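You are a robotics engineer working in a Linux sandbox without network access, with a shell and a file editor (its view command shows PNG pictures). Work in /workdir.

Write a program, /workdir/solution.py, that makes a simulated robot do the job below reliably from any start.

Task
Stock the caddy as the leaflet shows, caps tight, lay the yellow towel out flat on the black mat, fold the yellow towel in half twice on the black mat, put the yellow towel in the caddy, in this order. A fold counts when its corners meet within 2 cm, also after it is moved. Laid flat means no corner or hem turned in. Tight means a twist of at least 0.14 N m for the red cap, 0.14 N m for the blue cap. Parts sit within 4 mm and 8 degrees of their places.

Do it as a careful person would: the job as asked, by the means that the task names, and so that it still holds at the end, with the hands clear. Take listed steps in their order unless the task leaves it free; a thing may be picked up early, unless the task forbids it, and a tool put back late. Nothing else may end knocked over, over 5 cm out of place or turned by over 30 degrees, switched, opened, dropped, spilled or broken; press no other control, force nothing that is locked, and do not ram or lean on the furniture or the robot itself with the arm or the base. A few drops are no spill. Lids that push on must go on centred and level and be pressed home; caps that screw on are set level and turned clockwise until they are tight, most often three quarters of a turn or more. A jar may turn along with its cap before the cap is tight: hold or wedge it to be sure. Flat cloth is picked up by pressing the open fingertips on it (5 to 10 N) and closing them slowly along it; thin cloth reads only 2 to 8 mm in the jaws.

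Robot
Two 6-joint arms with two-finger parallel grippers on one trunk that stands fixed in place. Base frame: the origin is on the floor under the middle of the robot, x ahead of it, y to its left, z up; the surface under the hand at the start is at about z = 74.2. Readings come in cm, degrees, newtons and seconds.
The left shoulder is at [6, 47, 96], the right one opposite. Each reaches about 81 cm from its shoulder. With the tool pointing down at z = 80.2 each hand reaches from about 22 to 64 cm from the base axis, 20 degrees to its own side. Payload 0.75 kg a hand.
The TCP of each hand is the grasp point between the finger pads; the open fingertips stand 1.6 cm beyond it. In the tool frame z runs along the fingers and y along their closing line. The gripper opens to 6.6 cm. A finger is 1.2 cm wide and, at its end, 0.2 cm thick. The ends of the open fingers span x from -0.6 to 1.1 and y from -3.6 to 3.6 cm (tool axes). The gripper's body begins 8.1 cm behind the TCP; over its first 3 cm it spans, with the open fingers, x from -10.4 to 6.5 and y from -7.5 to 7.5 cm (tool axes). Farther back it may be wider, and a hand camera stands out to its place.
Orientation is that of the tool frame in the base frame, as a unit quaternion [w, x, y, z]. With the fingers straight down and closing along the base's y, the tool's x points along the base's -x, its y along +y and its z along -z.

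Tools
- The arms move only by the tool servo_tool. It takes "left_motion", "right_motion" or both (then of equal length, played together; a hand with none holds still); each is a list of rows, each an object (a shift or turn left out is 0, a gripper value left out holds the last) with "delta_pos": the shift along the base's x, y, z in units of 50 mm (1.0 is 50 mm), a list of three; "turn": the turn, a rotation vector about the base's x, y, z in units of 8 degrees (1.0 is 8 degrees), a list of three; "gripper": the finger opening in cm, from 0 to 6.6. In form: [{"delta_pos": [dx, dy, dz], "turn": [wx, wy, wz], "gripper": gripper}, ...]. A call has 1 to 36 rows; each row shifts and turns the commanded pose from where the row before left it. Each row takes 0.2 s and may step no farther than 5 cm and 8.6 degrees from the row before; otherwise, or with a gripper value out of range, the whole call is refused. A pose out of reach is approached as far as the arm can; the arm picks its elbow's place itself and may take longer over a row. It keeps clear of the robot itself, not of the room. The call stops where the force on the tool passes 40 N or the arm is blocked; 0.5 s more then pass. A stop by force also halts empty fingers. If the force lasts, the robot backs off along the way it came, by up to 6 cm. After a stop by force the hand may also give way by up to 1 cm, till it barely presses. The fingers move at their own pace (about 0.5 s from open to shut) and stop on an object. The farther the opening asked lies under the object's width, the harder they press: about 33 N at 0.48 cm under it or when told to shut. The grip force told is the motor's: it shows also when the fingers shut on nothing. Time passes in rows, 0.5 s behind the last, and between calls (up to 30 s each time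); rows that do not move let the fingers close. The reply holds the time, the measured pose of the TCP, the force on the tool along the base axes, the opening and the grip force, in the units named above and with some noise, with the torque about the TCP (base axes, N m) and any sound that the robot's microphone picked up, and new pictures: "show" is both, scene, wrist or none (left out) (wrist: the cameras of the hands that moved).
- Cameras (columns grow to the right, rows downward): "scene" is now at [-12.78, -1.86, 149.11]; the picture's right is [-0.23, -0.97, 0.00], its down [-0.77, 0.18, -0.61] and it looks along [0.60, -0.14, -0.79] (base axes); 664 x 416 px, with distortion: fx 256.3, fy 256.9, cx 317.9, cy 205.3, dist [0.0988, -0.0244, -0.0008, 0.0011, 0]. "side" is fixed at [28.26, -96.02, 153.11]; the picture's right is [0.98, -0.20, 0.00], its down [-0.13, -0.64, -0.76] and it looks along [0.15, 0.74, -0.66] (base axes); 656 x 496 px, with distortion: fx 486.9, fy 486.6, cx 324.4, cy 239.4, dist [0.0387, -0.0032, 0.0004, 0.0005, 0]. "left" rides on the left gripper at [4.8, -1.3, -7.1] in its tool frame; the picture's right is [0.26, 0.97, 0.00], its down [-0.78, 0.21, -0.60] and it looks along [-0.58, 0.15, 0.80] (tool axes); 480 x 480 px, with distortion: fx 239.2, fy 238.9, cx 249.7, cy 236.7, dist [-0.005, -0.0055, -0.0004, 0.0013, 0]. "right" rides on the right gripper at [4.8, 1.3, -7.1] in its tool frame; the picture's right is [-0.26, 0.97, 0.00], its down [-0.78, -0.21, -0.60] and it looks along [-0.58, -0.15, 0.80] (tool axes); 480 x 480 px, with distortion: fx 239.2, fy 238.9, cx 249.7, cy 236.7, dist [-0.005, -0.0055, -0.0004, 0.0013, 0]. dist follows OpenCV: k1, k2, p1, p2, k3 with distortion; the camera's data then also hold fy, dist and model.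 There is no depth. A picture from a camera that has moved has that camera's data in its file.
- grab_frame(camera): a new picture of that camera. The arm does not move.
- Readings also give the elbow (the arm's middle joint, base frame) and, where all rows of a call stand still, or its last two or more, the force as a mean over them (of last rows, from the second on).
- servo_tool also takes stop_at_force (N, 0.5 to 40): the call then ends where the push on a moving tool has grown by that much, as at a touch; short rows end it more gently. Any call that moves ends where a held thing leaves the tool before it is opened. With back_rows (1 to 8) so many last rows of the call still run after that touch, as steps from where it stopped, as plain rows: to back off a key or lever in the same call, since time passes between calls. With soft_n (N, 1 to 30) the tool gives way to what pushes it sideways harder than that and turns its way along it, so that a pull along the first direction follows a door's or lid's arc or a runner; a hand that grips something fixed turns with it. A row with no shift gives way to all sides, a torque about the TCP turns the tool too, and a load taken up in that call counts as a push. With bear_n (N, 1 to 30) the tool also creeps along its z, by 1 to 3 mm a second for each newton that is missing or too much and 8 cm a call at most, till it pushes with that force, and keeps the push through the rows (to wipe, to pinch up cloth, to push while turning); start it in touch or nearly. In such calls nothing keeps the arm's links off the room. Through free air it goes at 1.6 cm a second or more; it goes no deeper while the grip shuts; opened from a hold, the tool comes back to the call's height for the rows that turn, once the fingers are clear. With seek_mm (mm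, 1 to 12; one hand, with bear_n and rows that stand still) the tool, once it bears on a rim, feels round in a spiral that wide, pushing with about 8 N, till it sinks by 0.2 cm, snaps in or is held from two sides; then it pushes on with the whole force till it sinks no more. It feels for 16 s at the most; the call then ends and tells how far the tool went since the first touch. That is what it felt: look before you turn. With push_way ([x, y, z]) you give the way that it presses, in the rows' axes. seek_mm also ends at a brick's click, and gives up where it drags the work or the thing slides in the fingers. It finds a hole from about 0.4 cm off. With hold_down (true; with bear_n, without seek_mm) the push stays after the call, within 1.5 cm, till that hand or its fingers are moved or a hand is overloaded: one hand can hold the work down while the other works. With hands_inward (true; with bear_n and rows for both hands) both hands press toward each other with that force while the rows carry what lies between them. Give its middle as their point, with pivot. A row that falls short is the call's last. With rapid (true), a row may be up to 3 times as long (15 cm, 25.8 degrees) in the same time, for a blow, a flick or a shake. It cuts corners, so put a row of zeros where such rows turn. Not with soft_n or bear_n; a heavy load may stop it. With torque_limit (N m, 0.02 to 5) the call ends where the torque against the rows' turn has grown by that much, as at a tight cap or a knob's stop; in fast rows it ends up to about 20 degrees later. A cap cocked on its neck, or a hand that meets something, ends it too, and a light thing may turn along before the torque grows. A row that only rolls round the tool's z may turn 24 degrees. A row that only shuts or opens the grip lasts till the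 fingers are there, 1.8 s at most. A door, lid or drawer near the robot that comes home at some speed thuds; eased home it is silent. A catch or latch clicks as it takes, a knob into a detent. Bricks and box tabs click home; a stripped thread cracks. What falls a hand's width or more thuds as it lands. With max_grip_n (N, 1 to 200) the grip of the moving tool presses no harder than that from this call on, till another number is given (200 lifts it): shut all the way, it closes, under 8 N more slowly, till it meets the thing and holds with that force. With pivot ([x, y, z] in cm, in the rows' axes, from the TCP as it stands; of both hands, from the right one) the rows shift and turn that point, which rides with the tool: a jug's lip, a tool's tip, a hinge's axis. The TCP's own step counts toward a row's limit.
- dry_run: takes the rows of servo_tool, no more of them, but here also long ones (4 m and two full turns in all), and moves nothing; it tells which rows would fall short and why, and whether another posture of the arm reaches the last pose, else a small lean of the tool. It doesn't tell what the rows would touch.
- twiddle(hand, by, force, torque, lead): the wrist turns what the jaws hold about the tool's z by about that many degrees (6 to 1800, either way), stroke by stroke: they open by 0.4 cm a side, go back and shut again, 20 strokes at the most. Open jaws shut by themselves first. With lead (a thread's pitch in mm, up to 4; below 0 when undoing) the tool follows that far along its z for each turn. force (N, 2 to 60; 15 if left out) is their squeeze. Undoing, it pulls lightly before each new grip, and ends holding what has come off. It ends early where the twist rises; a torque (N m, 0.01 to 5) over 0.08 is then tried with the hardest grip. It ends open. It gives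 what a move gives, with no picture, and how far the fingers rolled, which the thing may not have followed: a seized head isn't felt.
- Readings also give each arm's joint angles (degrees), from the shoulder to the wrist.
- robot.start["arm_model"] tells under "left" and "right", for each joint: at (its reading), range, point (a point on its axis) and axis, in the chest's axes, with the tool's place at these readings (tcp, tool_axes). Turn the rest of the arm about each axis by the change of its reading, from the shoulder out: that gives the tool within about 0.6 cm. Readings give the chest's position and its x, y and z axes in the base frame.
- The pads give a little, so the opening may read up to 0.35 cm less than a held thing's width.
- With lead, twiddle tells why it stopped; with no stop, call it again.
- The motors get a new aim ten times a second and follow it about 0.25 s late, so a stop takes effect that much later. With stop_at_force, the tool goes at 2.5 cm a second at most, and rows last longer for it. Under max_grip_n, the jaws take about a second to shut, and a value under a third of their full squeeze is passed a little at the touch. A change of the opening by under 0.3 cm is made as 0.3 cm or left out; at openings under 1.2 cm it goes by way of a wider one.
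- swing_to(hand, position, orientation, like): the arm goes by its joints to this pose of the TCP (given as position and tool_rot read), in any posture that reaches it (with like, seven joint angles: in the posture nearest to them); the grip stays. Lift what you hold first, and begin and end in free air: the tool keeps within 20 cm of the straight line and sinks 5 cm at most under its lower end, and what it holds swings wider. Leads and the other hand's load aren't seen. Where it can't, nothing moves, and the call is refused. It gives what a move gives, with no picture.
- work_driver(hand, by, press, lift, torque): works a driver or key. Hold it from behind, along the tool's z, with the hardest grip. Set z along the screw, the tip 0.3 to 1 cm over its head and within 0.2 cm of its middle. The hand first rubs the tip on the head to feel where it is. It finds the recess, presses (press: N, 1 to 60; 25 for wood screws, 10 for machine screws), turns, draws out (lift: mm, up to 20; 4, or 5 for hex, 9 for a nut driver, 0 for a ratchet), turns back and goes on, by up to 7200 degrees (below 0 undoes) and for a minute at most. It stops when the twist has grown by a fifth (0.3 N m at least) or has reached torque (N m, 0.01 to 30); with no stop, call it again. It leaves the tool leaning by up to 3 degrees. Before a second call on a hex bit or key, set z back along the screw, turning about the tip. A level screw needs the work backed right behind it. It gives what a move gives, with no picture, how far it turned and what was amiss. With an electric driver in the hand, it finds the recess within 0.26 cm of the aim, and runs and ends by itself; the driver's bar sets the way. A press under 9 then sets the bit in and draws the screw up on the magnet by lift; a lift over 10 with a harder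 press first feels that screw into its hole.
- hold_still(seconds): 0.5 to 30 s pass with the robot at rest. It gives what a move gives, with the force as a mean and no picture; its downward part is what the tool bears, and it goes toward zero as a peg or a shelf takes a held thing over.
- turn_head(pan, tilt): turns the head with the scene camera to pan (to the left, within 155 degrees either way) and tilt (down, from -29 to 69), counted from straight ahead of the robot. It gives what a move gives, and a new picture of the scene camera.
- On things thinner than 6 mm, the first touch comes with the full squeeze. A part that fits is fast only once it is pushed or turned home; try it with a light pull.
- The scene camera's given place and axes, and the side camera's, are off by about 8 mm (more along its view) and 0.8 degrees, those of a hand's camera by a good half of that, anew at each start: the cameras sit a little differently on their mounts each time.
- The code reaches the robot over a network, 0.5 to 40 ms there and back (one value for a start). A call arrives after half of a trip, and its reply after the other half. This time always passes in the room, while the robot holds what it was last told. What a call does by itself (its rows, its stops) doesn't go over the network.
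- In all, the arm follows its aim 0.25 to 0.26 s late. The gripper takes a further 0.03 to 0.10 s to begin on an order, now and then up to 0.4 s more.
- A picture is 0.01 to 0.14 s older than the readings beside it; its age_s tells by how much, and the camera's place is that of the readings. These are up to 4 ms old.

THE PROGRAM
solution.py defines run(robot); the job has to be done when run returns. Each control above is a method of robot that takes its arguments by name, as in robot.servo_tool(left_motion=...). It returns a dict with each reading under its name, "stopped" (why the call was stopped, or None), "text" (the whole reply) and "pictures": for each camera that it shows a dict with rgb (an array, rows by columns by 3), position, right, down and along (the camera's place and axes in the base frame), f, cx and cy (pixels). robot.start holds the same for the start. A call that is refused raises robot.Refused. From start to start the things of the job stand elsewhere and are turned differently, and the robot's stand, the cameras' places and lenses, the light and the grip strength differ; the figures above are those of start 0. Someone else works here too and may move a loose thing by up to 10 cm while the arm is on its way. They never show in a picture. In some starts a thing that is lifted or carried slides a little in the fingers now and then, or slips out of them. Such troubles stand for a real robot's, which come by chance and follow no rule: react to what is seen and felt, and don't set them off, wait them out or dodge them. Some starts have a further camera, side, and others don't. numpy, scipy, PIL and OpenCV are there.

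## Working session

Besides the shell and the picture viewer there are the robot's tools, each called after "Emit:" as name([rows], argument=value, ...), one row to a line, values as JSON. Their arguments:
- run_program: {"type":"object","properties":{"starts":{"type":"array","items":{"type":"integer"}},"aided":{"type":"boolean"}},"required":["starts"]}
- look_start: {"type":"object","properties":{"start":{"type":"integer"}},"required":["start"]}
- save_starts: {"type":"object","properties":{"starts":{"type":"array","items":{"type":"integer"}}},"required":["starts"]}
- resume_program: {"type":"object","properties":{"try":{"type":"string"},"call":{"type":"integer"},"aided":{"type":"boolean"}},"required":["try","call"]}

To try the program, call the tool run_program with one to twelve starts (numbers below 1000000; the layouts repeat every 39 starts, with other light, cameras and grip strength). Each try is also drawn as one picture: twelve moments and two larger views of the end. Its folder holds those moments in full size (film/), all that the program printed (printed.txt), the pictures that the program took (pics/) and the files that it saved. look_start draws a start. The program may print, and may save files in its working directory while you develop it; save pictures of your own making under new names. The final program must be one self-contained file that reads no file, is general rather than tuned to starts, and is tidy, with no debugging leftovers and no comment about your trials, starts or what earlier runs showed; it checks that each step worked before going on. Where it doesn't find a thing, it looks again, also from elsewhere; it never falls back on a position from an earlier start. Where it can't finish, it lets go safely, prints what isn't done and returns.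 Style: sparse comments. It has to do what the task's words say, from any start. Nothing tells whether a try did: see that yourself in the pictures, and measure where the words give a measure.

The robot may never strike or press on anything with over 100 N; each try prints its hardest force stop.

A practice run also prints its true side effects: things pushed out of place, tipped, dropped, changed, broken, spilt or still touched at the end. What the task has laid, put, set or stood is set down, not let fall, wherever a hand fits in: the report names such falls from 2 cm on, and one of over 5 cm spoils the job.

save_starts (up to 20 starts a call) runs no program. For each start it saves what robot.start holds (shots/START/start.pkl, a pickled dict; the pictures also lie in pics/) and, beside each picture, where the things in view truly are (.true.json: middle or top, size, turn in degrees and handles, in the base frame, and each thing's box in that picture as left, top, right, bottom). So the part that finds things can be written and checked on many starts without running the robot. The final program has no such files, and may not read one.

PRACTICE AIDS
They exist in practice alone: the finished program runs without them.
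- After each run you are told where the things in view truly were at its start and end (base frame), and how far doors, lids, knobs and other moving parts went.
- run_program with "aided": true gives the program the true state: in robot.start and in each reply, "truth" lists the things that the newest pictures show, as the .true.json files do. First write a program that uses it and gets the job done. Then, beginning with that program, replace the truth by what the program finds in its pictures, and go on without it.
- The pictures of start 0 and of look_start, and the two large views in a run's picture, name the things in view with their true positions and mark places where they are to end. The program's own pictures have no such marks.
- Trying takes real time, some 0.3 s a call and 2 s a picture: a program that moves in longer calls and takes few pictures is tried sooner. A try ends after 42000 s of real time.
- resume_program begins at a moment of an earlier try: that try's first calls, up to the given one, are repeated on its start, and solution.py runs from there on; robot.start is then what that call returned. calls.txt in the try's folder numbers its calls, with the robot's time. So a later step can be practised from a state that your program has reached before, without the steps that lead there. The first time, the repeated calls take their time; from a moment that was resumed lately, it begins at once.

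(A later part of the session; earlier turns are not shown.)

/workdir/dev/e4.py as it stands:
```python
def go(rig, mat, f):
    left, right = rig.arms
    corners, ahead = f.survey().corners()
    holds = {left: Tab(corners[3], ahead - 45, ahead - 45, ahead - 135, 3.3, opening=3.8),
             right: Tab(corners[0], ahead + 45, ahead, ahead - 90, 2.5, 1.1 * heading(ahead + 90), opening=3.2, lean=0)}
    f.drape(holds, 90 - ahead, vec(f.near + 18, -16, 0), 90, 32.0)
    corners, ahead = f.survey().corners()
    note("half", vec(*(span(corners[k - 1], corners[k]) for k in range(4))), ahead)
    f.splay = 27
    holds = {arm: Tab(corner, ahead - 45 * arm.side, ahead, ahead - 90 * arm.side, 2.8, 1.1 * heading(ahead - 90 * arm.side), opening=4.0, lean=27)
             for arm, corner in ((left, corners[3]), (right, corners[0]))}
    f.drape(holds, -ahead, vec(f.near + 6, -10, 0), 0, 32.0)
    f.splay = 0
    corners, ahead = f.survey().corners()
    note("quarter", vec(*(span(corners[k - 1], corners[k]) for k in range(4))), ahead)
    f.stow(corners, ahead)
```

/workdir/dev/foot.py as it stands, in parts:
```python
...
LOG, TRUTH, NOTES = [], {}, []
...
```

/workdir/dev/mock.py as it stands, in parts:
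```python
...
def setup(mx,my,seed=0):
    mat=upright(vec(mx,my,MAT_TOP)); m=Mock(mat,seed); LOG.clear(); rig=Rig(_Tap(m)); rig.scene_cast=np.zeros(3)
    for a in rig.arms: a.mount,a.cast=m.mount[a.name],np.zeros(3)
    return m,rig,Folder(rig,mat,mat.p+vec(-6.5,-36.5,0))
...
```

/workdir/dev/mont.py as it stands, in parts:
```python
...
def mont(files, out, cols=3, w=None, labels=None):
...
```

```bash
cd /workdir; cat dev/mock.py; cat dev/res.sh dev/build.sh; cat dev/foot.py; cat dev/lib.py
```

```text
import sys
exec(open('/workdir/dev/lib.py').read())
from scipy.spatial.transform import Rotation as Ro
S0=shot(0)
class Mock:
    Refused=RuntimeError
    def __init__(self,mat,seed,S=32.,N=15):
        self.rng=rng=np.random.default_rng(seed); self.mat=mat; self.N=N; self.clock=0.; self.film=[]
        g=np.mgrid[0:N,0:N].reshape(2,-1).T*S/(N-1); self.uv=g; idx=np.arange(N*N).reshape(N,N)
        E=[(idx[:-1],idx[1:],1),(idx[:,:-1],idx[:,1:],1),(idx[:-1,:-1],idx[1:,1:],.7),(idx[1:,:-1],idx[:-1,1:],.7),(idx[:-2],idx[2:],.08),(idx[:,:-2],idx[:,2:],.08)]
        self.a=np.concatenate([e[0].ravel() for e in E]); self.b=np.concatenate([e[1].ravel() for e in E]); self.k=np.concatenate([np.full(e[0].size,e[2]) for e in E])
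        self.l=np.linalg.norm(g[self.a]-g[self.b],axis=1)
        self.quads=np.stack([idx[:-1,:-1],idx[1:,:-1],idx[1:,1:],idx[:-1,1:]],-1).reshape(-1,4); self.cs=[idx[0,0],idx[-1,0],idx[-1,-1],idx[0,-1]]
        u,v=(g[:,0]+g[:,1]-S)/2**.5,(g[:,0]-g[:,1])/2**.5
        self.x=np.column_stack([56+v*.3+np.sin(u/3+rng.random()*6),25+u*.6,77+2*np.sin(v*.9)+rng.random(N*N)*.3]); self.v=0*self.x
        self.arms={'left':Arm('left',1),'right':Arm('right',-1)}; self.pose={n:a.parked for n,a in self.arms.items()}; self.w={n:6.6 for n in self.arms}; self.att={n:None for n in self.arms}
        self.mount={n:rawpose_rel(n) for n in self.arms}
        for _ in range(40): self.step()
        self.start=self.reply()
    def step(self,dt=.025):
        x0=self.x.copy(); self.v[:,2]-=981*dt*.6; self.v*=.9; x=self.x+self.v*dt; n=len(x); push=np.zeros(n)
        for it in range(14):
            d=x[self.b]-x[self.a]; L=np.linalg.norm(d,axis=1)+1e-9; c=d*((L-self.l)/L*self.k*.27)[:,None]
            for j in range(3): x[:,j]+=np.bincount(self.a,c[:,j],n)-np.bincount(self.b,c[:,j],n)
            for nme,at in self.att.items():
                if at is not None:
                    tip=self.pose[nme].at(TIP); r=x-tip; L=np.linalg.norm(r,axis=1)+1e-9; x=tip+r*np.minimum(1,at[1]/L)[:,None]
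            pen=np.maximum(74.35-x[:,2],0); x[:,2]+=pen; t=x[:,:2]-x0[:,:2]; L=np.linalg.norm(t,axis=1)+1e-9; push+=pen*.8; use=np.minimum(L,push); push-=use; x[:,:2]-=t*(use/L)[:,None]
        self.v=(x-x0)/dt; self.x=x; self.clock+=dt
    def reply(self,pics={}):
        r={'stopped':None,'clock':self.clock,'pictures':pics,'truth':[{'name':'yellow towel','own_corners':self.x[self.cs].round(1).tolist(),'top_z':round(self.x[:,2].max(),1)}]}
        for n,p in self.pose.items():
            q=Ro.from_matrix(p.R).as_quat(); r[n+'_position']=p.p.tolist(); r[n+'_tool_rot']=[q[3],*q[:3]]; r[n+'_grip_width']=self.w[n] if self.att[n] is None else .25; r[n+'_ft_force']=r[n+'_torque']=[0,0,0]
        return r
    def servo_tool(self,left_motion=None,right_motion=None,**o):
        M={n:m for n,m in(('left',left_motion),('right',right_motion)) if m}
        assert len({len(m) for m in M.values()})==1 and len(next(iter(M.values())))<=36
        for k in range(len(next(iter(M.values())))):
            for s in range(8):
                for n,m in M.items():
                    d,t=np.array(m[k].get('delta_pos',[0,0,0]))*5,np.array(m[k].get('turn',[0,0,0]))*8; assert norm(d)<=5 and norm(t)<=8.6*(3 if o.get('rapid') else 1)
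                    self.pose[n]=self.pose[n].nudged(np.r_[d,t]/8)
                if any(a is not None for a in self.att.values()) or abs(self.v).max()>3: self.step()
                else: self.clock+=.025
            for n,m in M.items():
                q=self.arms[n].joints(self.pose[n])
                if not(-97<q[1]<72 and 20<q[2]<170 and abs(q[4])<124 and abs(q[5])<172) or norm(self.arms[n].forward(q).p-self.pose[n].p)>.1: print('!! limit',n,q,self.pose[n].p)
                w=m[k].get('gripper')
                if w is not None:
                    if w==0 and self.w[n]>0:
                        d=np.linalg.norm((self.x-self.pose[n].at(TIP))[:,:2],axis=1); near=np.where(d<max(1.6,d.min()+.01))[0]
                        if d.min()<2.2: self.att[n]=(near,np.maximum((np.linalg.norm(self.uv[:,None]-self.uv[near],axis=2)+d[near]*.5).min(1),.01))
                    if w>0: self.att[n]=None
                    self.w[n]=w
            if norm(self.pose['left'].p-self.pose['right'].p)<21: print('!! close',self.pose['left'].p,self.pose['right'].p)
        for _ in range(20): self.step()
        return self.reply()
    def grab_frame(self,camera):
        p=dict(S0['pictures'][camera]); pose=SCENE if camera=='scene' else self.pose[camera].carry(self.mount[camera])
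        v=View({**p,'rgb':p['rgb'][:2,:2]},pose,np.zeros(3)); im=np.zeros_like(p['rgb']); im[:]=(72,100,84)
        def poly(pts,col):
            if (pose.local(pts)[:,2]>1).all(): cv2.fillConvexPoly(im,(np.clip(v.project(pts),-3000,3000)*16).astype(np.int32),col,cv2.LINE_AA,4)
        for i in range(6):
            for j in range(6): poly(self.mat.at((np.array([[0,0,0],[1,0,0],[1,1,0],[0,1,0]])+vec(i-3,j-3,0))/6*vec(42,44,0)),(60,60,60))
        for q in self.quads: poly(self.x[q],(200,170,70))
        if camera=='scene': self.film.append(im[80:400,120:520,::-1].copy())
        p.update(rgb=im,position=pose.p,right=pose.R[:,0],down=pose.R[:,1],along=pose.R[:,2]); return self.reply({camera:p})
def rawpose_rel(n):
    w,x,y,z=S0[n+'_tool_rot']; return Pose(vec(*S0[n+'_position']),Ro.from_quat([x,y,z,w]).as_matrix()).relative(rawpose(S0['pictures'][n]))
SCENE=rawpose(S0['pictures']['scene'])
def setup(mx,my,seed=0):
    mat=upright(vec(mx,my,MAT_TOP)); m=Mock(mat,seed); LOG.clear(); rig=Rig(_Tap(m)); rig.scene_cast=np.zeros(3)
    for a in rig.arms: a.mount,a.cast=m.mount[a.name],np.zeros(3)
    return m,rig,Folder(rig,mat,mat.p+vec(-6.5,-36.5,0))
if __name__=='__main__':
    mx,my=float(sys.argv[1]),float(sys.argv[2]); m,rig,f=setup(mx,my,int(sys.argv[3]))
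    ECHO=False
    for kv in sys.argv[4:]: OPT[kv.split('=')[0]]=float(kv.split('=')[1])
    try: f.stow(*f.fold_twice(*f.flatten()))
    except Exception: traceback.print_exc()
    print('\n'.join(n[:150] for n in NOTES if n.split()[1] in('FAIL','kite','second','state','half','quarter','beside','@survey'))); print('clock',m.clock)
    mont(m.film,'/workdir/v/mock.png',6,260)
#!/bin/bash
# dev/res.sh CALRUN exp.py : dev build for resume_program; exp.py defines go(rig, mat, folder)
cd /workdir
python3 - "$1" <<'PY' > /tmp/res_head.py
import sys,pickle,os
exec(open('/workdir/dev/lib.py').read())
import io,contextlib
with contextlib.redirect_stdout(io.StringIO()): r=Replay(sys.argv[1])
d=pickle.load(open(r.dir+'/cal.pkl','rb'))
print('CAL_RUN=%r'%sys.argv[1])
print('CAL=%r'%pickle.dumps(d,0))
print('''
def run(robot):
    d=pickle.loads(CAL); rig=Rig(robot); mat=Pose(*d['mat']); rig.scene_error,rig.scene_cast=d['scene']
    for a in rig.arms: a.offsets,m,a.cast=d[a.name]; a.mount=Pose(*m)
    pickle.dump(d,open('cal.pkl','wb'))
    go(rig,mat,Folder(rig,mat,at_height(mat.p+vec(-6.5,-36.5,0),CADDY_TOP)))
''')
PY
cat /tmp/res_head.py $2 > /tmp/res_main.py
dev/build.sh /tmp/res_main.py
#!/bin/bash
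# dev/build.sh [main file] -> dev build;  dev/build.sh final -> clean build
cd /workdir
if [ "$1" = final ]; then cat src/[1-9]*.py | grep -v '#dbg' > solution.py
else cat src/[1-8]*.py ${1:-src/90_main.py} dev/foot.py > solution.py; fi
python3 -c "import ast;ast.parse(open('solution.py').read())" && wc -l solution.py


# ---- development harness
import pickle, traceback, time as _time
LOG, TRUTH, NOTES = [], {}, []
np.set_printoptions(suppress=True, precision=2, linewidth=200)
def _fmt(a):
    if isinstance(a, (float, np.floating)): return '%.2f' % a
    if isinstance(a, np.ndarray) and a.ndim == 1: return '[' + ' '.join('%.2f' % x for x in a) + ']'
    return str(a).replace('\n', ' ')
def note(*a):
    NOTES.append('%d %s' % (len(LOG) - 1, ' '.join(map(_fmt, a))))
    if ECHO: print(NOTES[-1])
ECHO = False
def truth(name, key):
    return np.array(TRUTH[name][key], float) if name in TRUTH and key in TRUTH[name] else np.full(3, np.nan)
def _tn(part): return part.colour + (' cap' if part.kind == 'cap' else ' sample bottle')
def foot_of(part): return truth(_tn(part), 'centre') - part.height / 2 * UP
def well_of(part): return at_height(truth('black mat', 'top') + vec(7.97, -36.5 + (5.79 if part.colour == 'red' else -5.79), 0), CADDY_TOP)
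def yaws(part): return 'yaw cap %s bottle %s tilt %s' % (truth(part.colour + ' cap', 'yaw'), truth(part.colour + ' sample bottle', 'yaw'), truth(part.colour + ' cap', 'tilt'))
OPT = {"iron": 0, "hem": 0, "yaw": 20, "rounds": 5, "in2": 1.5, "side": 1}
def choose(rig):
    rng = np.random.default_rng(int(abs(rig.left.offsets[5]) * 1e6))
    OPT.update(iron=int(rng.integers(2)), hem=int(rng.integers(2)), side=int(rng.choice([1, -1])))
    OPT["yaw"] = 0 if OPT["hem"] else 30
    note("OPT", OPT)
def towel():
    t = TRUTH.get('yellow towel', {})
    return 'open %s top %s own %s' % (t.get('lies_open'), t.get('top_z'), str(t.get('own_corners')).replace(' ', ''))
def report(tag, shape): note('@' + tag, shape.area, towel())
def snap(rig, arm, tag):
    rig.picture(arm.name if arm else 'scene')
    if not arm:
        try: rig.picture('side')
        except Exception: pass
    note('@' + tag, arm.name if arm else '', towel())
class _Tap:
    def __init__(self, robot):
        self._r, self.Refused, self.start = robot, robot.Refused, robot.start
        self._keep('start', {}, robot.start)
    def _keep(self, name, args, reply):
        r = dict(reply); r['pictures'] = {c: {k: v for k, v in p.items() if k != 'rgb'} for c, p in reply.get('pictures', {}).items()}
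        LOG.append({'call': name, 'args': args, 'reply': r, 'real': _time.time()})
        for t in reply.get('truth') or []: TRUTH[t['name']] = t
    def __getattr__(self, name):
        def call(**args):
            reply = getattr(self._r, name)(**args); self._keep(name, args, reply); return reply
        return call
_run = run
def run(robot):
    try:
        _run(_Tap(robot))
    except Exception:
        note('EXC', traceback.format_exc()); print(traceback.format_exc()[-330:])
    finally:
        if not ECHO:
            pickle.dump(LOG, open('log.pkl', 'wb')); open('notes.txt', 'w').write('\n'.join(NOTES) + '\n')
import sys, glob, pickle, json, os
sys.path.insert(0,'/workdir/dev')
from mont import mont
for _f in sorted(glob.glob('/workdir/src/[1-8]*.py')):
    exec(compile(open(_f).read(),_f,'exec'))
np.set_printoptions(suppress=True,precision=2,linewidth=200)
def rawpose(p): return Pose(np.array(p['position'],float),Rotation.from_matrix(np.column_stack([p['right'],p['down'],p['along']])).as_matrix())
def rawview(p): return View(p,rawpose(p),colour_cast(p['rgb']))
def shot(s): return pickle.load(open(f'/workdir/shots/{s}/start.pkl','rb'))
def truths(s,c='scene'): return {t['name']:t for t in json.load(open(f'/workdir/shots/{s}/pics/000_{c}.true.json'))['things']}
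def show(v): return np.ascontiguousarray(np.clip(v.rgb[...,::-1],0,255).astype(np.uint8))
def dots(im,px,col=(0,255,255),r=1):
    for a in np.asarray(px).reshape(-1,2):
        if abs(a).max()<5000: cv2.circle(im,(int(a[0]*16),int(a[1]*16)),r*12,col,-1,cv2.LINE_AA,4)
    return im
_run_=None
def run(robot): pass
exec(compile(open('/workdir/dev/foot.py').read(),'foot','exec'))
ECHO=True
class Replay:
    Refused=RuntimeError
    def __init__(self,name,quiet=True):
        global ECHO
        self.dir=f'/workdir/runs/{name}'; self.log=pickle.load(open(self.dir+'/log.pkl','rb')); self.n=0
        self.files={}
        for c in('left','right','scene','side'):
            ns=[n for n,e in enumerate(self.log) if c in e['reply']['pictures']]; fs=sorted(glob.glob(f'{self.dir}/pics/*_{c}.png'),key=lambda f:int(os.path.basename(f).split('_')[0]))
            assert len(ns)==len(fs),(c,len(ns),len(fs))
            for n,f in zip(ns,fs): self.files[n,c]=f
        self.start=self.reply(0); TRUTH.clear(); LOG.append({})
        self.rig=Rig(self); ECHO=not quiet
        f=self.dir+'/cal.pkl'
        if os.path.exists(f):
            d=pickle.load(open(f,'rb')); self.mat=Pose(*d['mat']); self.rig.scene_error,self.rig.scene_cast=d['scene']
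            for a in self.rig.arms: a.offsets,m,a.cast=d[a.name]; a.mount=Pose(*m)
        else:
            self.mat=self.rig.calibrate(); d={'mat':tuple(self.mat),'scene':(self.rig.scene_error,self.rig.scene_cast)}
            for a in self.rig.arms: d[a.name]=(a.offsets,tuple(a.mount),a.cast)
            pickle.dump(d,open(f,'wb'))
        ECHO=True
    def reply(self,n):
        r=dict(self.log[n]['reply']); r['pictures']={c:{**p,'rgb':np.ascontiguousarray(cv2.imread(self.files[n,c])[...,::-1])} for c,p in r['pictures'].items()}
        for t in r.get('truth') or []: TRUTH[t['name']]=t
        return r
    def __getattr__(self,name):
        def call(**k):
            self.n+=1; LOG.append({}); return self.reply(self.n)
        return call
    def seek(self,n):
        """state just before call n"""
        k=n-1
        while 'left_position' not in self.log[k]['reply']: k-=1
        self.rig.note(self.log[k]['reply']); self.n=n-1
        for e in self.log[:n]:
            for t in e['reply'].get('truth') or []: TRUTH[t['name']]=t
    def view(self,n):
        self.seek(n); c=next(iter(self.log[n]['reply']['pictures']))
        return self.rig.overview() if c=='scene' else self.rig.look(getattr(self.rig,c))
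    def grabs(self,cam=None): return [n for n,e in enumerate(self.log) if e['call']=='grab_frame' and cam in(None,e['args']['camera'])]
def draw(v,edges,col=(0,255,255),im=None):
    im=show(v) if im is None else im
    for e in edges: dots(im,e[2],col)
    return im
```

```bash
cd /workdir; cat src/20_vision.py src/40_parts.py
```

```text
# ---------------------------------------------------------------- pictures

def colour_cast(rgb):
    """The camera's tint, taken from the dark grey things in a picture."""
    pixels = cv2.blur(rgb, (3, 3)).reshape(-1, 3)[::5].astype(np.float32)
    tint = np.log(pixels + 4)
    tint -= tint.mean(1, keepdims=True)
    tint = tint[(pixels.mean(1) > 20) & (pixels.mean(1) < 100)]
    cast = np.zeros(3, np.float32)
    for tolerance in (0.2, 0.1, 0.06):
        cast = np.median(tint[abs(tint - cast).max(1) < tolerance], 0)
    return cast


class View:
    """A picture, the pose of its camera, and maps of how much each pixel is of each colour."""

    def __init__(self, picture, pose, cast):
        self.pose = pose
        self.K = np.array([[picture["f"], 0, picture["cx"]],
                           [0, picture.get("fy", picture["f"]), picture["cy"]], [0, 0, 1.0]])
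        self.dist = np.array(picture.get("dist", [0.0] * 5), float)
        rgb = cv2.GaussianBlur(picture["rgb"].astype(np.float32), (0, 0), 0.7)
        self.rgb = rgb = (rgb + 4) / np.exp(cast)
        self.clear = np.ones(rgb.shape[:2], np.float32)
        r, g, b = rgb[..., 0], rgb[..., 1], rgb[..., 2]
        warm, cool, light = np.log(r / g), np.log(b / g), rgb.mean(2)
        self.share = {
            "green": ramp(np.minimum(-0.55 * warm, -cool), 0.04, 0.11),
            "yellow": ramp(-cool, 0.3, 0.55) * ramp(warm, -0.2, -0.05) * ramp(warm, 0.65, 0.45),
            "red": ramp(warm, 0.2, 0.45) * ramp(cool, -0.55, -0.35),
            "blue": ramp(cool, 0.12, 0.28),
        }
        plain = 1 - np.minimum(sum(self.share.values()), 1)
        self.share["white"] = plain * ramp(light, 105, 140)
        self.share["dark"] = plain - self.share["white"]
        self.field = {"light": light, "white": rgb.min(2), "red": r - (g + b) / 2, "blue": b - (r + g) / 2,
                      "yellow": (r + g) / 2 - b, "not green": (r + b) / 2 - g, "shade": -light}

    def project(self, points, pose=None):
        c = (pose or self.pose).local(np.atleast_2d(points))
        depth = np.maximum(c[..., 2], 1e-3)
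        x, y = c[..., 0] / depth, c[..., 1] / depth
        k1, k2, p1, p2, k3 = self.dist
        r2 = np.minimum(x * x + y * y, 3.0)
        scale = 1 + r2 * (k1 + r2 * (k2 + r2 * k3))
        u = x * scale + 2 * p1 * x * y + p2 * (r2 + 2 * x * x)
        v = y * scale + p1 * (r2 + 2 * y * y) + 2 * p2 * x * y
        return np.stack([u * self.K[0, 0] + self.K[0, 2], v * self.K[1, 1] + self.K[1, 2]], -1)

    def rays(self, pixels):
        flat = cv2.undistortPointsIter(np.asarray(pixels, float).reshape(-1, 1, 2), self.K, self.dist,
                                       None, None, (3, 30, 1e-8)).reshape(-1, 2)
        return np.column_stack([flat, np.ones(len(flat))]) @ self.pose.R.T

    def on_plane(self, pixels, z):
        rays = self.rays(pixels)
        return self.pose.p + rays * ((z - self.pose.p[2]) / rays[:, 2])[:, None]

    def hide(self, points, margin):
        mask = np.zeros(self.clear.shape, np.uint8)
        pixels = np.clip(self.project(points), -4000, 4000).astype(np.int32)
        cv2.fillConvexPoly(mask, cv2.convexHull(pixels), 1)
        self.clear[cv2.dilate(mask, np.ones((2 * margin + 1,) * 2)) > 0] = 0

    def hide_fingers(self, hand, width):
        back = FINGER[[1, 2]] + 2.75 * (FINGER[[0, 3]] - FINGER[[1, 2]])
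        for side in (1, -1):
            self.hide(hand.at((np.vstack([FINGER, back]) + vec(0, width / 2, 0)) * vec(1, side, 1)), 4)


class Chart:
    """A grid on the table, onto which pictures are laid as if seen from above."""

    def __init__(self, low, high, cell):
        self.low, self.cell = vec(*low[:2]), cell
        axes = [np.arange(low[i], high[i], cell) for i in (0, 1)]
        self.xy = np.stack(np.meshgrid(*axes, indexing="ij"), -1)

    def lay(self, view, image, z):
        points = np.dstack([self.xy, np.full(self.xy.shape[:2], z)])
        pixels = np.clip(view.project(points), -9, 9999).astype(np.float32)
        return cv2.remap((image * view.clear).astype(np.float32), pixels, None, cv2.INTER_LINEAR)

    def mean(self, image, outer, inner=-1.0):
        reach = int(outer / self.cell) + 1
        radius = np.hypot(*np.mgrid[-reach:reach + 1, -reach:reach + 1]) * self.cell
        kernel = ((radius <= outer) & (radius > inner)).astype(np.float32)
        return cv2.filter2D(image, -1, kernel / kernel.sum(), borderType=cv2.BORDER_CONSTANT)

    def peak(self, score):
        index = np.unravel_index(score.argmax(), score.shape)
        return self.xy[index], float(score[index])

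    def distance(self, point):
        return np.linalg.norm(self.xy - point[:2], axis=2)


WORKTOP = Chart((14, -88), (72, 58), 0.4)


# ---------------------------------------------------------------- fitting outlines to edges

def outline(view, field, points, pose=None):
    """An edge with `field` high on its left, as (view, field, pixels, outward normals)."""
    pixels = view.project(points, pose)
    along = np.gradient(pixels, axis=0)
    along /= np.linalg.norm(along, axis=1, keepdims=True) + 1e-9
    return view, field, pixels, np.column_stack([-along[:, 1], along[:, 0]])


def silhouette(view, field, points, count=60):
    pixels, normals = view.project(points), circle(1, count=count)[:, :2]
    return view, field, pixels[(pixels @ normals.T).argmax(0)], normals


def edge_hits(view, field, pixels, normals, reach):
    steps = np.arange(-reach, reach + 0.01, 0.5)
    probes = pixels[:, None] + normals[:, None] * steps[None, :, None]
    where = [probes[..., 1], probes[..., 0]]
    fall = -np.gradient(map_coordinates(view.field[field], where, order=1, mode="nearest"), axis=1)
    clear = map_coordinates(view.clear, where, order=0) > 0
    fall[~clear] = 0
    rows, best = np.arange(len(pixels)), np.clip(fall.argmax(1), 1, len(steps) - 2)
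    before, top, after = (fall[rows, best + k] for k in (-1, 0, 1))
    offset = steps[best] + 0.5 * np.clip(0.5 * (before - after) / (before - 2 * top + after - 1e-9), -1, 1)
    return pixels + normals * offset[:, None], top > 1.2, clear[:, len(steps) // 2]


def fit_edges(model, spread, reaches):
    """Finds the parameters, near zero, at which model(parameters) lies on the pictures' edges.

    Also returns the share of the visible outline that found its edge."""
    spread = np.array(spread, float)
    x = np.zeros(len(spread))
    for reach in reaches:
        edges = model(x)
        normals = np.vstack([edge[3] for edge in edges])
        hits, found, visible = map(np.concatenate, zip(*(edge_hits(*edge, reach) for edge in edges)))
        scale = max(reach / 6, 0.4)

        def misses(trial):
            return ((np.vstack([edge[2] for edge in model(trial)]) - hits) * normals).sum(1)[found]

        for _ in range(4):
            miss = misses(x)
            slopes = np.column_stack([misses(x + step) - miss for step in np.diag(spread * 0.01)]) / 0.01
            weighted = slopes.T / (scale ** 2 + miss ** 2) * 0.2
            x = x - spread * np.linalg.solve(weighted @ slopes + np.eye(len(x)), weighted @ miss + x / spread)
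    return x, float((abs(misses(x)) < 1.3).sum() / max(visible.sum(), 20))


def fit_mount(view, width):
    """Where a hand's camera truly sits, from the fingers in its picture (view in the tool frame)."""
    def model(shift):
        camera, edges = view.pose.shifted(start + shift), []
        for side in (1, -1):
            corners = ((FINGER + vec(0, width / 2, 0)) * vec(1, side, 1))[::side]
            for a, b, count in zip(corners, corners[1:], (14, 5, 14)):
                edges.append(outline(view, "shade", line(a, b, count, 1.1 / count), camera))
        return edges

    light = np.log(cv2.GaussianBlur(view.field["light"], (0, 0), 1.3) + 10)
    slope = np.dstack([cv2.Sobel(light, cv2.CV_32F, 1, 0), cv2.Sobel(light, cv2.CV_32F, 0, 1)])
    shifts = np.mgrid[-36:37:2, -36:37:2].reshape(2, -1).T
    start, options = np.zeros(3), []
    for depth in np.arange(-1.8, 1.81, 0.2):
        edges = model(view.pose.R[:, 2] * depth)
        pixels, normals = (np.vstack([edge[k] for edge in edges]) for k in (2, 3))
        q = np.clip(np.round(pixels + shifts[:, None]).astype(int), 0, vec(*light.shape[::-1]).astype(int) - 1)
        score = np.clip((slope[q[..., 1], q[..., 0]] * normals).sum(2), -0.6, 0.6).sum(1)
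        across = -shifts[score.argmax()] / view.K[0, 0] * (9.3 - depth)
        options.append((score.max(), view.pose.R @ vec(*across, depth)))
    start = max(options, key=lambda option: option[0])[1]
    return view.pose.shifted(start + fit_edges(model, [0.5] * 3, (7, 5, 3, 2.5))[0])


# ---------------------------------------------------------------- finding the rigid things

def spot_mat(view):
    chart = Chart((10, -75), (100, 40), 0.5)
    green, dark = (chart.lay(view, view.share[k], MAT_TOP) for k in ("green", "dark"))
    rows, columns = (int(side / chart.cell) for side in MAT_SIZE)

    def box(image, grow):
        size = (columns + grow, rows + grow)
        return cv2.boxFilter(image, -1, size, normalize=False, borderType=cv2.BORDER_CONSTANT)

    rim = 8 * (rows + columns)
    place, score = chart.peak((box(green, 8) - box(green, 0)) / rim + (box(dark - green, 0) - box(dark - green, -8)) / rim)
    return upright(at_height(place, MAT_TOP)) if score > 0.6 else None


def mat_edges(view, mat, camera):
    corners = mat.at(np.array([[-1, -1, 0], [1, -1, 0], [1, 1, 0], [-1, 1, 0]]) * vec(*MAT_SIZE, 0) / 2)
    return [outline(view, "not green", line(corners[k - 1], corners[k], 40), camera) for k in range(4)]


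def spot_wells(view, chart=WORKTOP):
    scores = {}
    for colour in COLOURS:
        paint = chart.lay(view, view.share[colour], CADDY_TOP)
        scores[colour] = chart.mean(paint, RING_OUTER, RING_INNER) - chart.mean(paint, 1.8) - chart.mean(paint, 4.8, 3.9)
    pairs = []
    for first, second in (COLOURS, COLOURS[::-1]):
        one, score = chart.peak(scores[first])
        other, more = chart.peak(scores[second] * (abs(chart.distance(one) - RING_SPACING) < 1.2))
        pairs.append((min(score, more), {first: at_height(one, CADDY_TOP), second: at_height(other, CADDY_TOP)}))
    score, wells = max(pairs, key=lambda pair: pair[0])
    return wells if score > 0.2 else None


def fit_well(view, colour, guess, reaches=(12, 7, 4, 2.5)):
    def model(shift):
        return [outline(view, colour, guess + shift + circle(RING_OUTER)),
                outline(view, colour, guess + shift + circle(RING_INNER)[::-1])]

    shift, quality = fit_edges(model, (0.8, 0.8, 0.3), reaches)
    return guess + shift, quality


def cap_scores(view, chart, colour):
    paint = chart.lay(view, view.share[colour], TABLE + 0.6 * CAP_HEIGHT)
    white = chart.lay(view, view.share["white"], TABLE + 0.6 * CAP_HEIGHT)
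    return chart.mean(paint, 1.9) - chart.mean(paint, 4.0, 3.1) - 0.7 * chart.mean(white, 3.0)


def bottle_scores(view, chart, colour):
    white, paint = view.share["white"], view.share[colour]
    other = view.share[COLOURS[1 - COLOURS.index(colour)]]
    shoulder = chart.lay(view, white, TABLE + SHOULDER_HEIGHT + 0.5)
    top = chart.mean(shoulder, 2.2, 1.2) - chart.mean(shoulder, 4.6, 3.4)
    body = chart.mean(chart.lay(view, white + paint, TABLE + 2.0), 2.2)
    label = chart.mean(chart.lay(view, paint - other, TABLE + 2.5), 2.8)
    return np.minimum(top + 0.15, body) * ramp(label, -0.03, 0.05)


def part_edges(view, part, foot, facing=None):
    """`facing` is the bearing, in the part's own frame, of the side on which its label shows."""
    if part.kind == "cap":
        points = np.vstack([circle(CAP_RADIUS, z, 120) for z in (0, CAP_HEIGHT)])
        return [silhouette(view, part.colour, foot.at(points))]
    profile = ((BOTTLE_RADIUS, 0.2), (BOTTLE_RADIUS, SHOULDER_HEIGHT), (NECK_RADIUS, BOTTLE_HEIGHT))
    edges = [silhouette(view, "white", foot.at(np.vstack([circle(r, z, 120) for r, z in profile]))),
             outline(view, "shade", foot.at(circle(MOUTH_RADIUS, BOTTLE_HEIGHT)))]
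    if facing is not None:
        band = [BOTTLE_RADIUS * heading(facing + a) + LABEL_HEIGHT * UP for a in np.linspace(40, -40, 24)]
        edges.append(outline(view, part.colour, foot.at(band)))
    return edges


def fit_part(view, part, guess, spread=(0.8, 0.8, 0.3, 0.05, 0.05), reach=0.8):
    """The pose of a part's foot, from its outline. `spread`: shifts and tilts along the guess's axes."""
    pivot = min(part.height, SHOULDER_HEIGHT) * UP
    camera = guess.local(view.pose.p)
    facing = bearing(camera) if span(camera, pivot) > 3.8 else None

    def foot(x):
        return guess.carry(placing(pivot, pivot + x[:3], rot(x[3], x[4], 0)))

    reaches = [max(view.K[0, 0] / norm(camera - pivot) * reach * k, 2.5) for k in (1, 0.6, 0.35, 0.18, 0.08)]
    x, quality = fit_edges(lambda x: part_edges(view, part, foot(x), facing), spread, reaches)
    return foot(x), quality


class Part:
    def __init__(self, colour, kind):
        self.colour, self.kind, self.name = colour, kind, f"{colour} {kind}"
        self.radius, self.height = (CAP_RADIUS, CAP_HEIGHT) if kind == "cap" else (BOTTLE_RADIUS, BOTTLE_HEIGHT)
        self.place = None
        self.done = False

    def fills(self, arm):
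        return abs(arm.width + 0.15 - 2 * self.radius) < 0.55

    def spot(self, view, chart=WORKTOP):
        place, score = chart.peak((cap_scores if self.kind == "cap" else bottle_scores)(view, chart, self.colour))
        self.score = score  #dbg
        return at_height(place, TABLE) if score > 0.5 else None


# ---------------------------------------------------------------- bottles and caps

GRIP = {"bottle": vec(0.15, 0, 0), "cap": vec(0.0, 0, 0)}
GRIP_HEIGHT = {"bottle": 6.0, "cap": 1.9}
CARRY_HEIGHT = 93.0
TIGHT = 0.27


class Stocker:
    def __init__(self, rig, mat):
        self.rig, self.mat = rig, mat
        self.parts = [Part(colour, kind) for kind in ("bottle", "cap") for colour in COLOURS]
        self.wells = rig.search(spot_wells, "caddy")
        self.mouths, self.cloth, self.load = {}, np.zeros((0, 2)), None

    def survey(self):
        self.rig.park(*self.rig.arms)
        view = self.rig.overview()
        for part in self.parts:
            if not part.done:
                part.place = part.spot(view)
                note("survey", part.name, part.place is None or part.place - foot_of(part), part.score)  #dbg
        self.cloth = WORKTOP.xy[WORKTOP.lay(view, view.share["yellow"], TABLE + 1) > 0.5]

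    def clearance(self, point, part):
        gaps = [span(point, other.place) - other.radius for other in self.parts
                if other is not part and other.place is not None]
        return min(gaps + [np.linalg.norm(self.cloth - point[:2], axis=1).min(initial=20) + 1])

    def grasp_axes(self, arm, part):
        options = []
        for turn in range(-90, 91, 15):
            pose = arm.facing(part.place + GRIP_HEIGHT[part.kind] * UP, 0, turn)
            room = min(self.clearance(pose.at(vec(0, y, 0)), part) for y in (-4.5, 4.5))
            options.append((abs(turn) * (0.01 + abs(pose.R[2, 1])) - min(room, 2.5), pose.R))
        return min(options, key=lambda option: option[0])[1]

    def find_in_hand(self, arm, part, held):
        """The part's pose in the tool frame, and the picture, with the hand and the part hidden."""
        if not part.fills(arm):
            raise Failure(f"the {part.name} is not in the fingers")
        view, spread = self.rig.look(arm, hide_fingers=False), (0.4, 0.15, 0.4, 1, 4)
        guess = arm.pose.carry(held)
        foot, quality = fit_part(view, part, guess, spread, 0.15)
        q0 = quality  #dbg
        if quality < 0.8:
            pivot = GRIP_HEIGHT[part.kind] * UP
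            for drop, tilt in ((0, 0), (0.6, 0), (1.2, 0), (0.3, 12), (0.3, -12)):
                slid = guess.carry(placing(pivot, pivot - drop * UP, rot(0, tilt, 0)))
                other, better = fit_part(view, part, slid, spread, 0.5)
                if better > quality + 0.1:
                    foot, quality = other, better
        note("hand", arm.name, part.name, arm.width, arm.pose.relative(foot).p, rotvec(foot.R.T @ upright(foot.p, bearing(foot.R[:, 0])).R)[:2], q0, quality, "err", foot.p - foot_of(part))  #dbg
        view.hide_fingers(arm.pose, arm.width)
        view.hide(foot.at(np.vstack([circle(part.radius, z) for z in (0, min(part.height, SHOULDER_HEIGHT))])), 3)
        self.load = arm, part, arm.pose.relative(foot)
        return self.load[2], view

    def pick(self, arm, part):
        rig = self.rig
        for _ in range(4):
            R, expected = self.grasp_axes(arm, part), part.place
            above = placing(vec(-2.5, 0, 0), expected + (part.height + 6) * UP, R)
            rig.travel({arm: above if arm.reaches(above) else arm.facing(above.p)}, CARRY_HEIGHT, grip=WIDE_OPEN)
            view = rig.look(arm)
            part.place = part.spot(view, Chart(expected - 13, expected + 13, 0.25))
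            if part.place is None:
                raise Failure(f"the {part.name} is not where it was")
            foot, quality = fit_part(view, part, upright(part.place))
            note("above", arm.name, part.name, "coarse", part.place - foot.p, part.score, "err", foot.p - foot_of(part), quality)  #dbg
            if span(foot.p, expected) > 2.5:
                continue
            rig.descend({arm: placing(GRIP[part.kind], foot.p, R)}, part.height + 2.8)
            foot, quality = fit_part(rig.look(arm), part, upright(foot.p, bearing(R[:, 0])), reach=0.5)
            note("hover", foot.p - foot_of(part), quality)  #dbg
            if quality > 0.55:
                break
        else:
            raise Failure(f"the {part.name} won't stay put")
        grasp = placing(GRIP[part.kind], foot.p + GRIP_HEIGHT[part.kind] * UP, R)
        rig.descend({arm: grasp}, 1.0, 0.0)
        note("grasp", arm.pose.to(grasp))  #dbg
        rig.settle({arm: grasp}, 0.2)
        rig.jaws([arm], 0, max_grip_n=25)
        held = arm.pose.relative(foot)
        held = Pose(held.p * vec(1, 0, 1), held.R)
        rig.move({arm: [grasp.raised(3)]}, step=1.5)
        return self.find_in_hand(arm, part, held)[0]

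    def holding(self, arm, held, foot, yaw):
        """The hand's pose that stands the held part upright with its foot at `foot`."""
        R = Rotation.align_vectors([UP], [arm.pose.R @ held.R[:, 2]])[0].as_matrix() @ arm.pose.R
        return placing(held.p, foot, rot(0, 0, yaw - bearing(R[:, 1]) + 90) @ R)

    def let_go(self, arm, part, rise):
        self.load = None
        self.rig.jaws([arm], 2 * part.radius + 0.6, WIDE_OPEN)
        self.rig.move({arm: [arm.pose.raised(rise)]}, step=2.5)

    def put_down(self, arm, part, held):
        """Stands the held part on a free spot that both hands reach."""
        rig = self.rig
        spots = [vec(x, y, TABLE) for x in range(27, 40) for y in range(-12, 7)]

        def cost(spot):
            margins = vec(*MAT_SIZE) / 2 - abs(self.mat.local(spot)[:2])
            return (max(span(spot, one.shoulder) for one in rig.arms) + 5 * max(7.5 - self.clearance(spot, part), 0)
                    + 50 * (abs(margins[1]) < 3.2 or margins[0] < 4.5))

        spot = min(spots, key=cost)
        if abs(self.mat.local(spot)[1]) < MAT_SIZE[1] / 2:
            spot = at_height(spot, MAT_TOP)
        rig.travel({arm: self.holding(arm, held, spot + 3 * UP, arm.outward(spot))}, CARRY_HEIGHT)
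        held = self.find_in_hand(arm, part, held)[0]
        rig.descend({arm: self.holding(arm, held, spot, arm.outward(spot))}, 1.0, -0.1)
        part.place = at_height(arm.pose.carry(held).p, TABLE)
        note("put", arm.pose.carry(held).p - spot)  #dbg
        self.let_go(arm, part, part.height)
        rig.park(arm)

    def fetch(self, part):
        left, right = self.rig.arms
        if part.place is None:
            part.place = self.rig.search(part.spot, part.name)
        if not right.reaches(Pose(part.place + 9 * UP, tool(right.outward(part.place)))):
            self.put_down(left, part, self.pick(left, part))
        return self.pick(right, part)

    def seat_bottle(self, part, held):
        rig, arm, well = self.rig, self.rig.right, self.wells[part.colour]
        yaw = arm.outward(well)
        rig.travel({arm: self.holding(arm, held, well + 6 * UP, yaw)}, CARRY_HEIGHT)
        held, view = self.find_in_hand(arm, part, held)
        well, quality = fit_well(view, part.colour, well, (20, 12, 7, 4, 2.5))
        note("well", well - well_of(part), quality)  #dbg
        rig.descend({arm: self.holding(arm, held, well, yaw)}, 3.8, 2.2)
        held, view = self.find_in_hand(arm, part, held)
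        well, quality = fit_well(view, part.colour, well, (6, 4, 2.5))
        note("well", well - well_of(part), quality, "off", arm.pose.carry(held).p - well, "true", foot_of(part) - well_of(part))  #dbg
        goal = {arm: self.holding(arm, held, well, yaw)}
        rig.descend(goal, 1.1, 0.3, -0.6)
        note("down", arm.pose.carry(held).p - well)  #dbg
        for seek in (4, 7):
            if well[2] - arm.pose.carry(held).p[2] < 0.35:
                rig.press([arm], 8, 12, seek_mm=seek)
                note("seek", seek, arm.pose.carry(held).p - well)  #dbg
        if well[2] - arm.pose.carry(held).p[2] < 0.35:
            raise Failure(f"the {part.name} doesn't enter its well")
        rig.command({arm: [arm.aim.raised(CADDY_FLOOR - 0.3 - arm.pose.carry(held).p[2])]}, step=0.8)
        foot = arm.pose.carry(self.find_in_hand(arm, part, held)[0]).p
        note("home", foot - well, LOG[-2]["reply"]["right_ft_force"])  #dbg
        if well[2] - foot[2] < 2.4:
            raise Failure(f"the {part.name} doesn't go down its well")
        self.let_go(arm, part, 7)
        foot, quality = fit_part(rig.look(arm), part, upright(foot))
        note("seated", foot.p - well, quality, "true", foot_of(part) - well_of(part), truth(part.colour + " sample bottle", "tilt"))  #dbg
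        if quality < 0.4 or span(foot.p, well) > 0.8:
            raise Failure(f"the {part.name} doesn't stand in its well")
        self.wells[part.colour], self.mouths[part.colour] = well, foot.at(BOTTLE_HEIGHT * UP)

    def screw_cap(self, part, held):
        rig, arm, mouth = self.rig, self.rig.right, self.mouths[part.colour]
        bottle, yaw = Part(part.colour, "bottle"), arm.outward(mouth)
        rig.travel({arm: self.holding(arm, held, mouth + 8 * UP + 2.2 * heading(yaw), yaw)}, CARRY_HEIGHT)
        held, view = self.find_in_hand(arm, part, held)
        foot, quality = fit_part(view, bottle, upright(mouth - BOTTLE_HEIGHT * UP))
        note("mouth", foot.at(BOTTLE_HEIGHT * UP) - mouth, quality)  #dbg
        mouth = foot.at(BOTTLE_HEIGHT * UP)
        goal = {arm: self.holding(arm, held, mouth, yaw)}
        for rise in (2.6, 1.4, 0.4, -0.6):
            rig.descend(goal, rise)
            note("down", rise, arm.pose.carry(held).p - mouth)  #dbg
        rig.press([arm], 6, 4)
        held = self.find_in_hand(arm, part, held)[0]
        note("on", arm.pose.carry(held).p - mouth, "true", foot_of(part) - foot_of(bottle), yaws(part))  #dbg
        if arm.pose.carry(held).p[2] > mouth[2] - 0.15:
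            rig.press([arm], 6, 12, seek_mm=3)
            note("seek", arm.pose.carry(held).p - mouth)  #dbg
        if span(arm.pose.carry(held).p, mouth) > 0.7:
            raise Failure(f"the {part.name} doesn't sit on its bottle")
        self.load, part.done = None, True
        foot = self.tighten(arm, part, held)
        self.let_go(arm, part, 7)
        view = rig.look(arm)
        foot, quality = fit_part(view, part, upright(foot), (0.3, 0.3, 0.3, 3, 3), 0.5)
        well = fit_well(view, part.colour, self.wells[part.colour])[0]
        note("capped", foot.p - well, foot.R[:2, 2], quality, "true", foot_of(part) - foot_of(bottle), foot_of(bottle) - well_of(part), yaws(part))  #dbg
        if quality < 0.4 or span(foot.p, well) > 1.0:
            raise Failure(f"the {part.name} doesn't sit on its bottle")

    def twist(self, arm, held, angle, force):
        """Turns the held cap clockwise while bearing on it; gives the torque, or None after a stop."""
        centre, turn, count = arm.pose.carry(held).p - arm.pose.p, rot(0, 0, -angle), math.ceil(angle / 8.4)
        rows = [{"turn": [0, 0, 0]}] * 2 + [{"turn": [0, 0, -angle / count / 8]}] * count
        arm.aim = Pose(arm.aim.p + centre - turn @ centre, turn @ arm.aim.R)
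        reply = self.rig.play({arm: rows}, bear_n=force, push_way=DOWN, pivot=centre.tolist(), hold_down=True)
        note("twist", angle, force, reply[arm.name + "_torque"][2], *np.round(reply[arm.name + "_ft_force"]).astype(int), arm.width, (reply["stopped"] or "")[:50])  #dbg
        return None if reply["stopped"] else reply[arm.name + "_torque"][2]

    def regrip(self, arm, part, held):
        rig, guess, back = self.rig, arm.pose.carry(held).p, 160 + arm.joints(arm.aim)[5]
        rig.jaws([arm], 6.0)
        rig.command({arm: [Pose(arm.aim.p + UP, rot(0, 0, back * k) @ arm.aim.R) for k in (0.5, 1, 1)]}, rapid=True)
        yaw = bearing(arm.pose.R[:, 1]) - 90
        foot = fit_part(rig.look(arm, False), part, upright(guess, yaw), (0.3, 0.3, 0.3, 2, 2), 0.5)[0]
        goal = {arm: Pose(foot.p + CAP_HEIGHT * UP, tool(yaw))}
        rig.descend(goal, 0.0)
        rig.settle(goal, 0.15)
        rig.jaws([arm], 0)
        note("regrip", foot.p - guess, foot.p[2] - self.wells[part.colour][2], "true", foot_of(part) - foot_of(Part(part.colour, "bottle")), yaws(part))  #dbg
        if not part.fills(arm):
            raise Failure(f"the {part.name} is not in the fingers")
        return arm.pose.relative(foot)

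    def tighten(self, arm, part, held):
        """Bearing down wedges the bottle in its well, so that it takes the twist."""
        self.rig.jaws([arm], 0, max_grip_n=200)
        self.twist(arm, held, 150, 6)
        firm = 0
        for force in (15, 15, 15, 19, 19, 22):
            held, torque = self.regrip(arm, part, held), 0
            while torque is not None and arm.joints(arm.read)[5] < 115:
                torque = self.twist(arm, held, 33 if firm else 50, force)
                firm += torque is not None and torque > TIGHT
                if firm == 2:
                    return arm.pose.carry(held).p
        raise Failure(f"the {part.name} doesn't get tight")

    def recover(self):
        if self.load and self.load[1].fills(self.load[0]):
            self.put_down(*self.load)
        self.load = None
        self.rig.jaws(self.rig.arms, WIDE_OPEN)
        self.survey()

    def stock(self):
        self.survey()
        for part in self.parts:
            for tries_left in (3, 2, 1, 0):
                try:
                    (self.screw_cap if part.kind == "cap" else self.seat_bottle)(part, self.fetch(part))
                    break
                except Failure as failure:
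                    note("FAIL", failure)  #dbg
                    self.recover()
                    if part.done or not tries_left:
                        raise
            part.place, part.done = self.wells[part.colour], True
            self.rig.park(self.rig.right)
```

```bash
cd /workdir; cat > dev/mk.py <<'EOF'
import sys
sys.argv=[sys.argv[0]]+sys.argv[1:]
_a=sys.argv[1:]
__name__='x'
exec(open('/workdir/dev/mock.py').read())
exec(open(_a[0]).read())
mx,my=(float(_a[1]),float(_a[2])) if len(_a)>2 else (44.5,-8)
m,rig,f=setup(mx,my,0)
m.x=np.column_stack([mx-19+m.uv[:,0],my-19+m.uv[:,1],np.full(len(m.uv),74.35)]); m.v=0*m.x
ECHO=False
try: go(rig,f.mat,f)
except Exception: traceback.print_exc()
print('\n'.join(n[:170] for n in NOTES if n.split()[1] not in('@shut','@down','@freed'))); print('clock',m.clock)
mont(m.film,'/workdir/v/mock.png',6,260)
EOF
time python3 dev/mk.py dev/e4.py 2>&1 | tail -70
```

```text
!! close [32.47 -2.88 79.36] [ 32.73 -14.57  79.36]
!! close [31.22 -2.92 78.76] [ 31.51 -14.11  78.76]
!! close [29.96 -2.96 78.16] [ 30.3  -13.64  78.16]
!! close [29.78 -2.64 76.22] [ 30.17 -13.77  76.87]
!! close [29.96 -2.96 76.46] [ 30.3  -13.64  76.46]
!! close [29.96 -2.96 76.46] [ 30.3  -13.64  76.46]
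!! close [30.   -3.04 78.13] [ 30.37 -13.55  78.08]
!! close [30.05 -3.13 79.8 ] [ 30.44 -13.46  79.69]
!! close [30.09 -3.22 81.47] [ 30.51 -13.37  81.31]
!! close [30.13 -3.31 83.14] [ 30.59 -13.28  82.92]
!! close [30.17 -3.39 84.81] [ 30.66 -13.19  84.54]
!! close [30.17 -3.39 88.54] [ 30.66 -13.19  88.36]
!! close [30.17 -3.39 92.27] [ 30.66 -13.19  92.18]
!! close [30.17 -3.39 96.  ] [ 30.66 -13.19  96.  ]
!! close [29.59  0.7  96.71] [ 30.04 -16.1   96.71]
1 @survey 1075.19 open None top 74.4 own [[25.5,-27.0,74.4],[57.5,-27.0,74.4],[57.5,5.0,74.4],[25.5,5.0,74.4]]
3 find [0.00 -0.20 0.00] -0.07 93.17
4 find [0.20 -0.20 0.00] -0.94 92.89
8 at [-0.00 -0.00 -0.50] [-0.07 0.06 -0.50] 0 0
9 pressed 1.30 [-0.00 -0.00 -0.50] [-0.07 0.06 -0.50]
10 shut 2.60 [-0.00 -0.00 -0.50] [-0.07 0.06 -0.50] 0.25 0.25 None
13 led [26.49 4.06 77.70] [26.42 -25.91 77.70] 0.25 0.25
14 led [27.11 -17.00 108.12] [55.89 -17.00 108.12] 0.25 0.25
15 @hang  open None top 108.1 own [[56.6,-16.8,108.1],[58.6,-18.0,75.5],[26.2,-17.2,75.5],[27.4,-17.1,107.5]]
16 led [27.11 4.50 86.62] [55.89 4.50 86.62] 0.25 0.25
17 @laid  open None top 86.6 own [[56.6,4.7,86.6],[58.4,-17.3,74.4],[26.3,-18.7,74.4],[27.4,4.4,86.0]]
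18 led [27.11 -5.50 81.40] [55.89 -5.50 81.40] 0.25 0.25
19 @over  open None top 81.7 own [[56.5,-5.2,81.7],[58.4,-17.3,74.4],[26.3,-18.7,74.4],[27.3,-5.5,80.8]]
20 find [1.30 -4.10 0.00] 17.64 59.21
20 end [26.22 -18.60 74.40] [2.19 2.19 0.00] [28.41 -16.41 74.40]
21 find [1.50 -2.80 0.00] 3.44 92.98
21 end [58.42 -17.30 74.40] [-1.04 2.37 0.00] [57.39 -14.93 74.40]
21 apart 28.77 29.01
22 led [28.41 -16.41 76.60] [57.39 -14.93 76.60] 0.25 0.25
29 open [0.00 0.00 0.00] [-0.03 -0.02 -0.75]
34 @survey 579.44 open None top 76.7 own [[59.2,-14.7,74.4],[58.5,-17.6,74.4],[26.3,-18.7,74.4],[28.2,-16.1,74.4]]
34 half [16.00 32.52 16.59 34.54] 2.25
36 find [0.30 0.00 0.00] -2.87 96.91
37 find [0.00 0.10 0.00] -2.90 93.92
41 at [-0.16 -0.07 -0.50] [0.00 0.00 -0.50] 0 0
42 pressed 1.30 [-0.16 -0.07 -0.50] [0.00 0.00 -0.50]
43 shut 2.60 [-0.16 -0.07 -0.50] [0.00 0.00 -0.50] 0.25 0.25 None
46 led [27.30 -3.75 77.70] [27.01 -17.52 77.70] 0.25 0.25
47 led [28.50 -3.11 107.72] [28.50 -16.89 107.72] 0.25 0.25
48 @hang  open None top 108.3 own [[29.4,-5.4,74.5],[28.4,-14.1,75.2],[28.7,-17.5,107.6],[31.2,-2.1,94.0]]
49 led [50.00 -3.11 86.22] [50.00 -16.89 86.22] 0.25 0.25
50 @laid  open None top 86.7 own [[29.7,-5.5,74.4],[28.6,-14.2,74.4],[49.6,-17.4,86.3],[45.9,-1.0,74.4]]
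51 led [40.00 -3.11 81.40] [40.00 -16.89 81.40] 0.25 0.25
52 @over  open None top 81.8 own [[29.7,-5.5,74.4],[28.6,-14.2,74.4],[40.3,-17.5,81.6],[45.2,-1.0,74.4]]
53 find [-3.80 -0.30 0.00] -8.67 137.04
53 end [27.20 -2.37 74.40] [2.76 -1.04 0.00] [29.96 -3.41 74.40]
54 find [-3.30 3.70 0.00] 12.71 159.96
54 end [27.70 -14.29 74.40] [2.60 1.10 0.00] [30.30 -13.19 74.40]
54 apart 13.77 9.78
55 led [29.96 -3.41 76.60] [30.30 -13.19 76.60] 0.25 0.25
60 open [-0.00 -0.00 0.00] [-0.00 -0.00 0.00]
65 @survey 357.56 open None top 77.8 own [[29.7,-5.5,74.4],[28.6,-14.2,74.4],[31.1,-18.6,74.4],[43.8,-1.1,74.4]]
65 quarter [15.28 17.51 19.25 16.28] 4.24
67 find [2.60 0.90 0.00] 14.21 182.32
71 at [-0.42 -0.16 -0.86] 0
72 pressed 1.30 [-0.42 -0.16 -0.86]
73 shut 2.60 [-0.42 -0.16 -0.86] 0.25 None
75 led [45.34 -6.89 78.06] 0.25
76 led [38.00 -36.50 94.40] 0.25
77 @hang  open None top 94.5 own [[42.4,-38.0,78.1],[30.1,-17.7,74.4],[32.3,-19.2,74.4],[39.8,-34.6,80.1]]
78 led [38.00 -51.00 76.20] 0.25
79 @laid  open None top 77.6 own [[34.1,-35.1,74.4],[26.7,-21.0,74.4],[34.0,-20.7,74.4],[43.3,-38.2,74.4]]
82 open [-0.00 0.00 0.00]
86 @survey 494.31 open None top 78.0 own [[34.1,-35.1,74.4],[26.7,-21.0,74.4],[34.0,-20.7,74.4],[43.3,-38.2,74.4]]
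clock 95.40000000000457
real	0m4.635s
user	0m4.645s
sys	0m0.144s
```

```bash
cd /workdir; dev/res.sh 010_start10 dev/e4.py
```

```text
1394 solution.py
```

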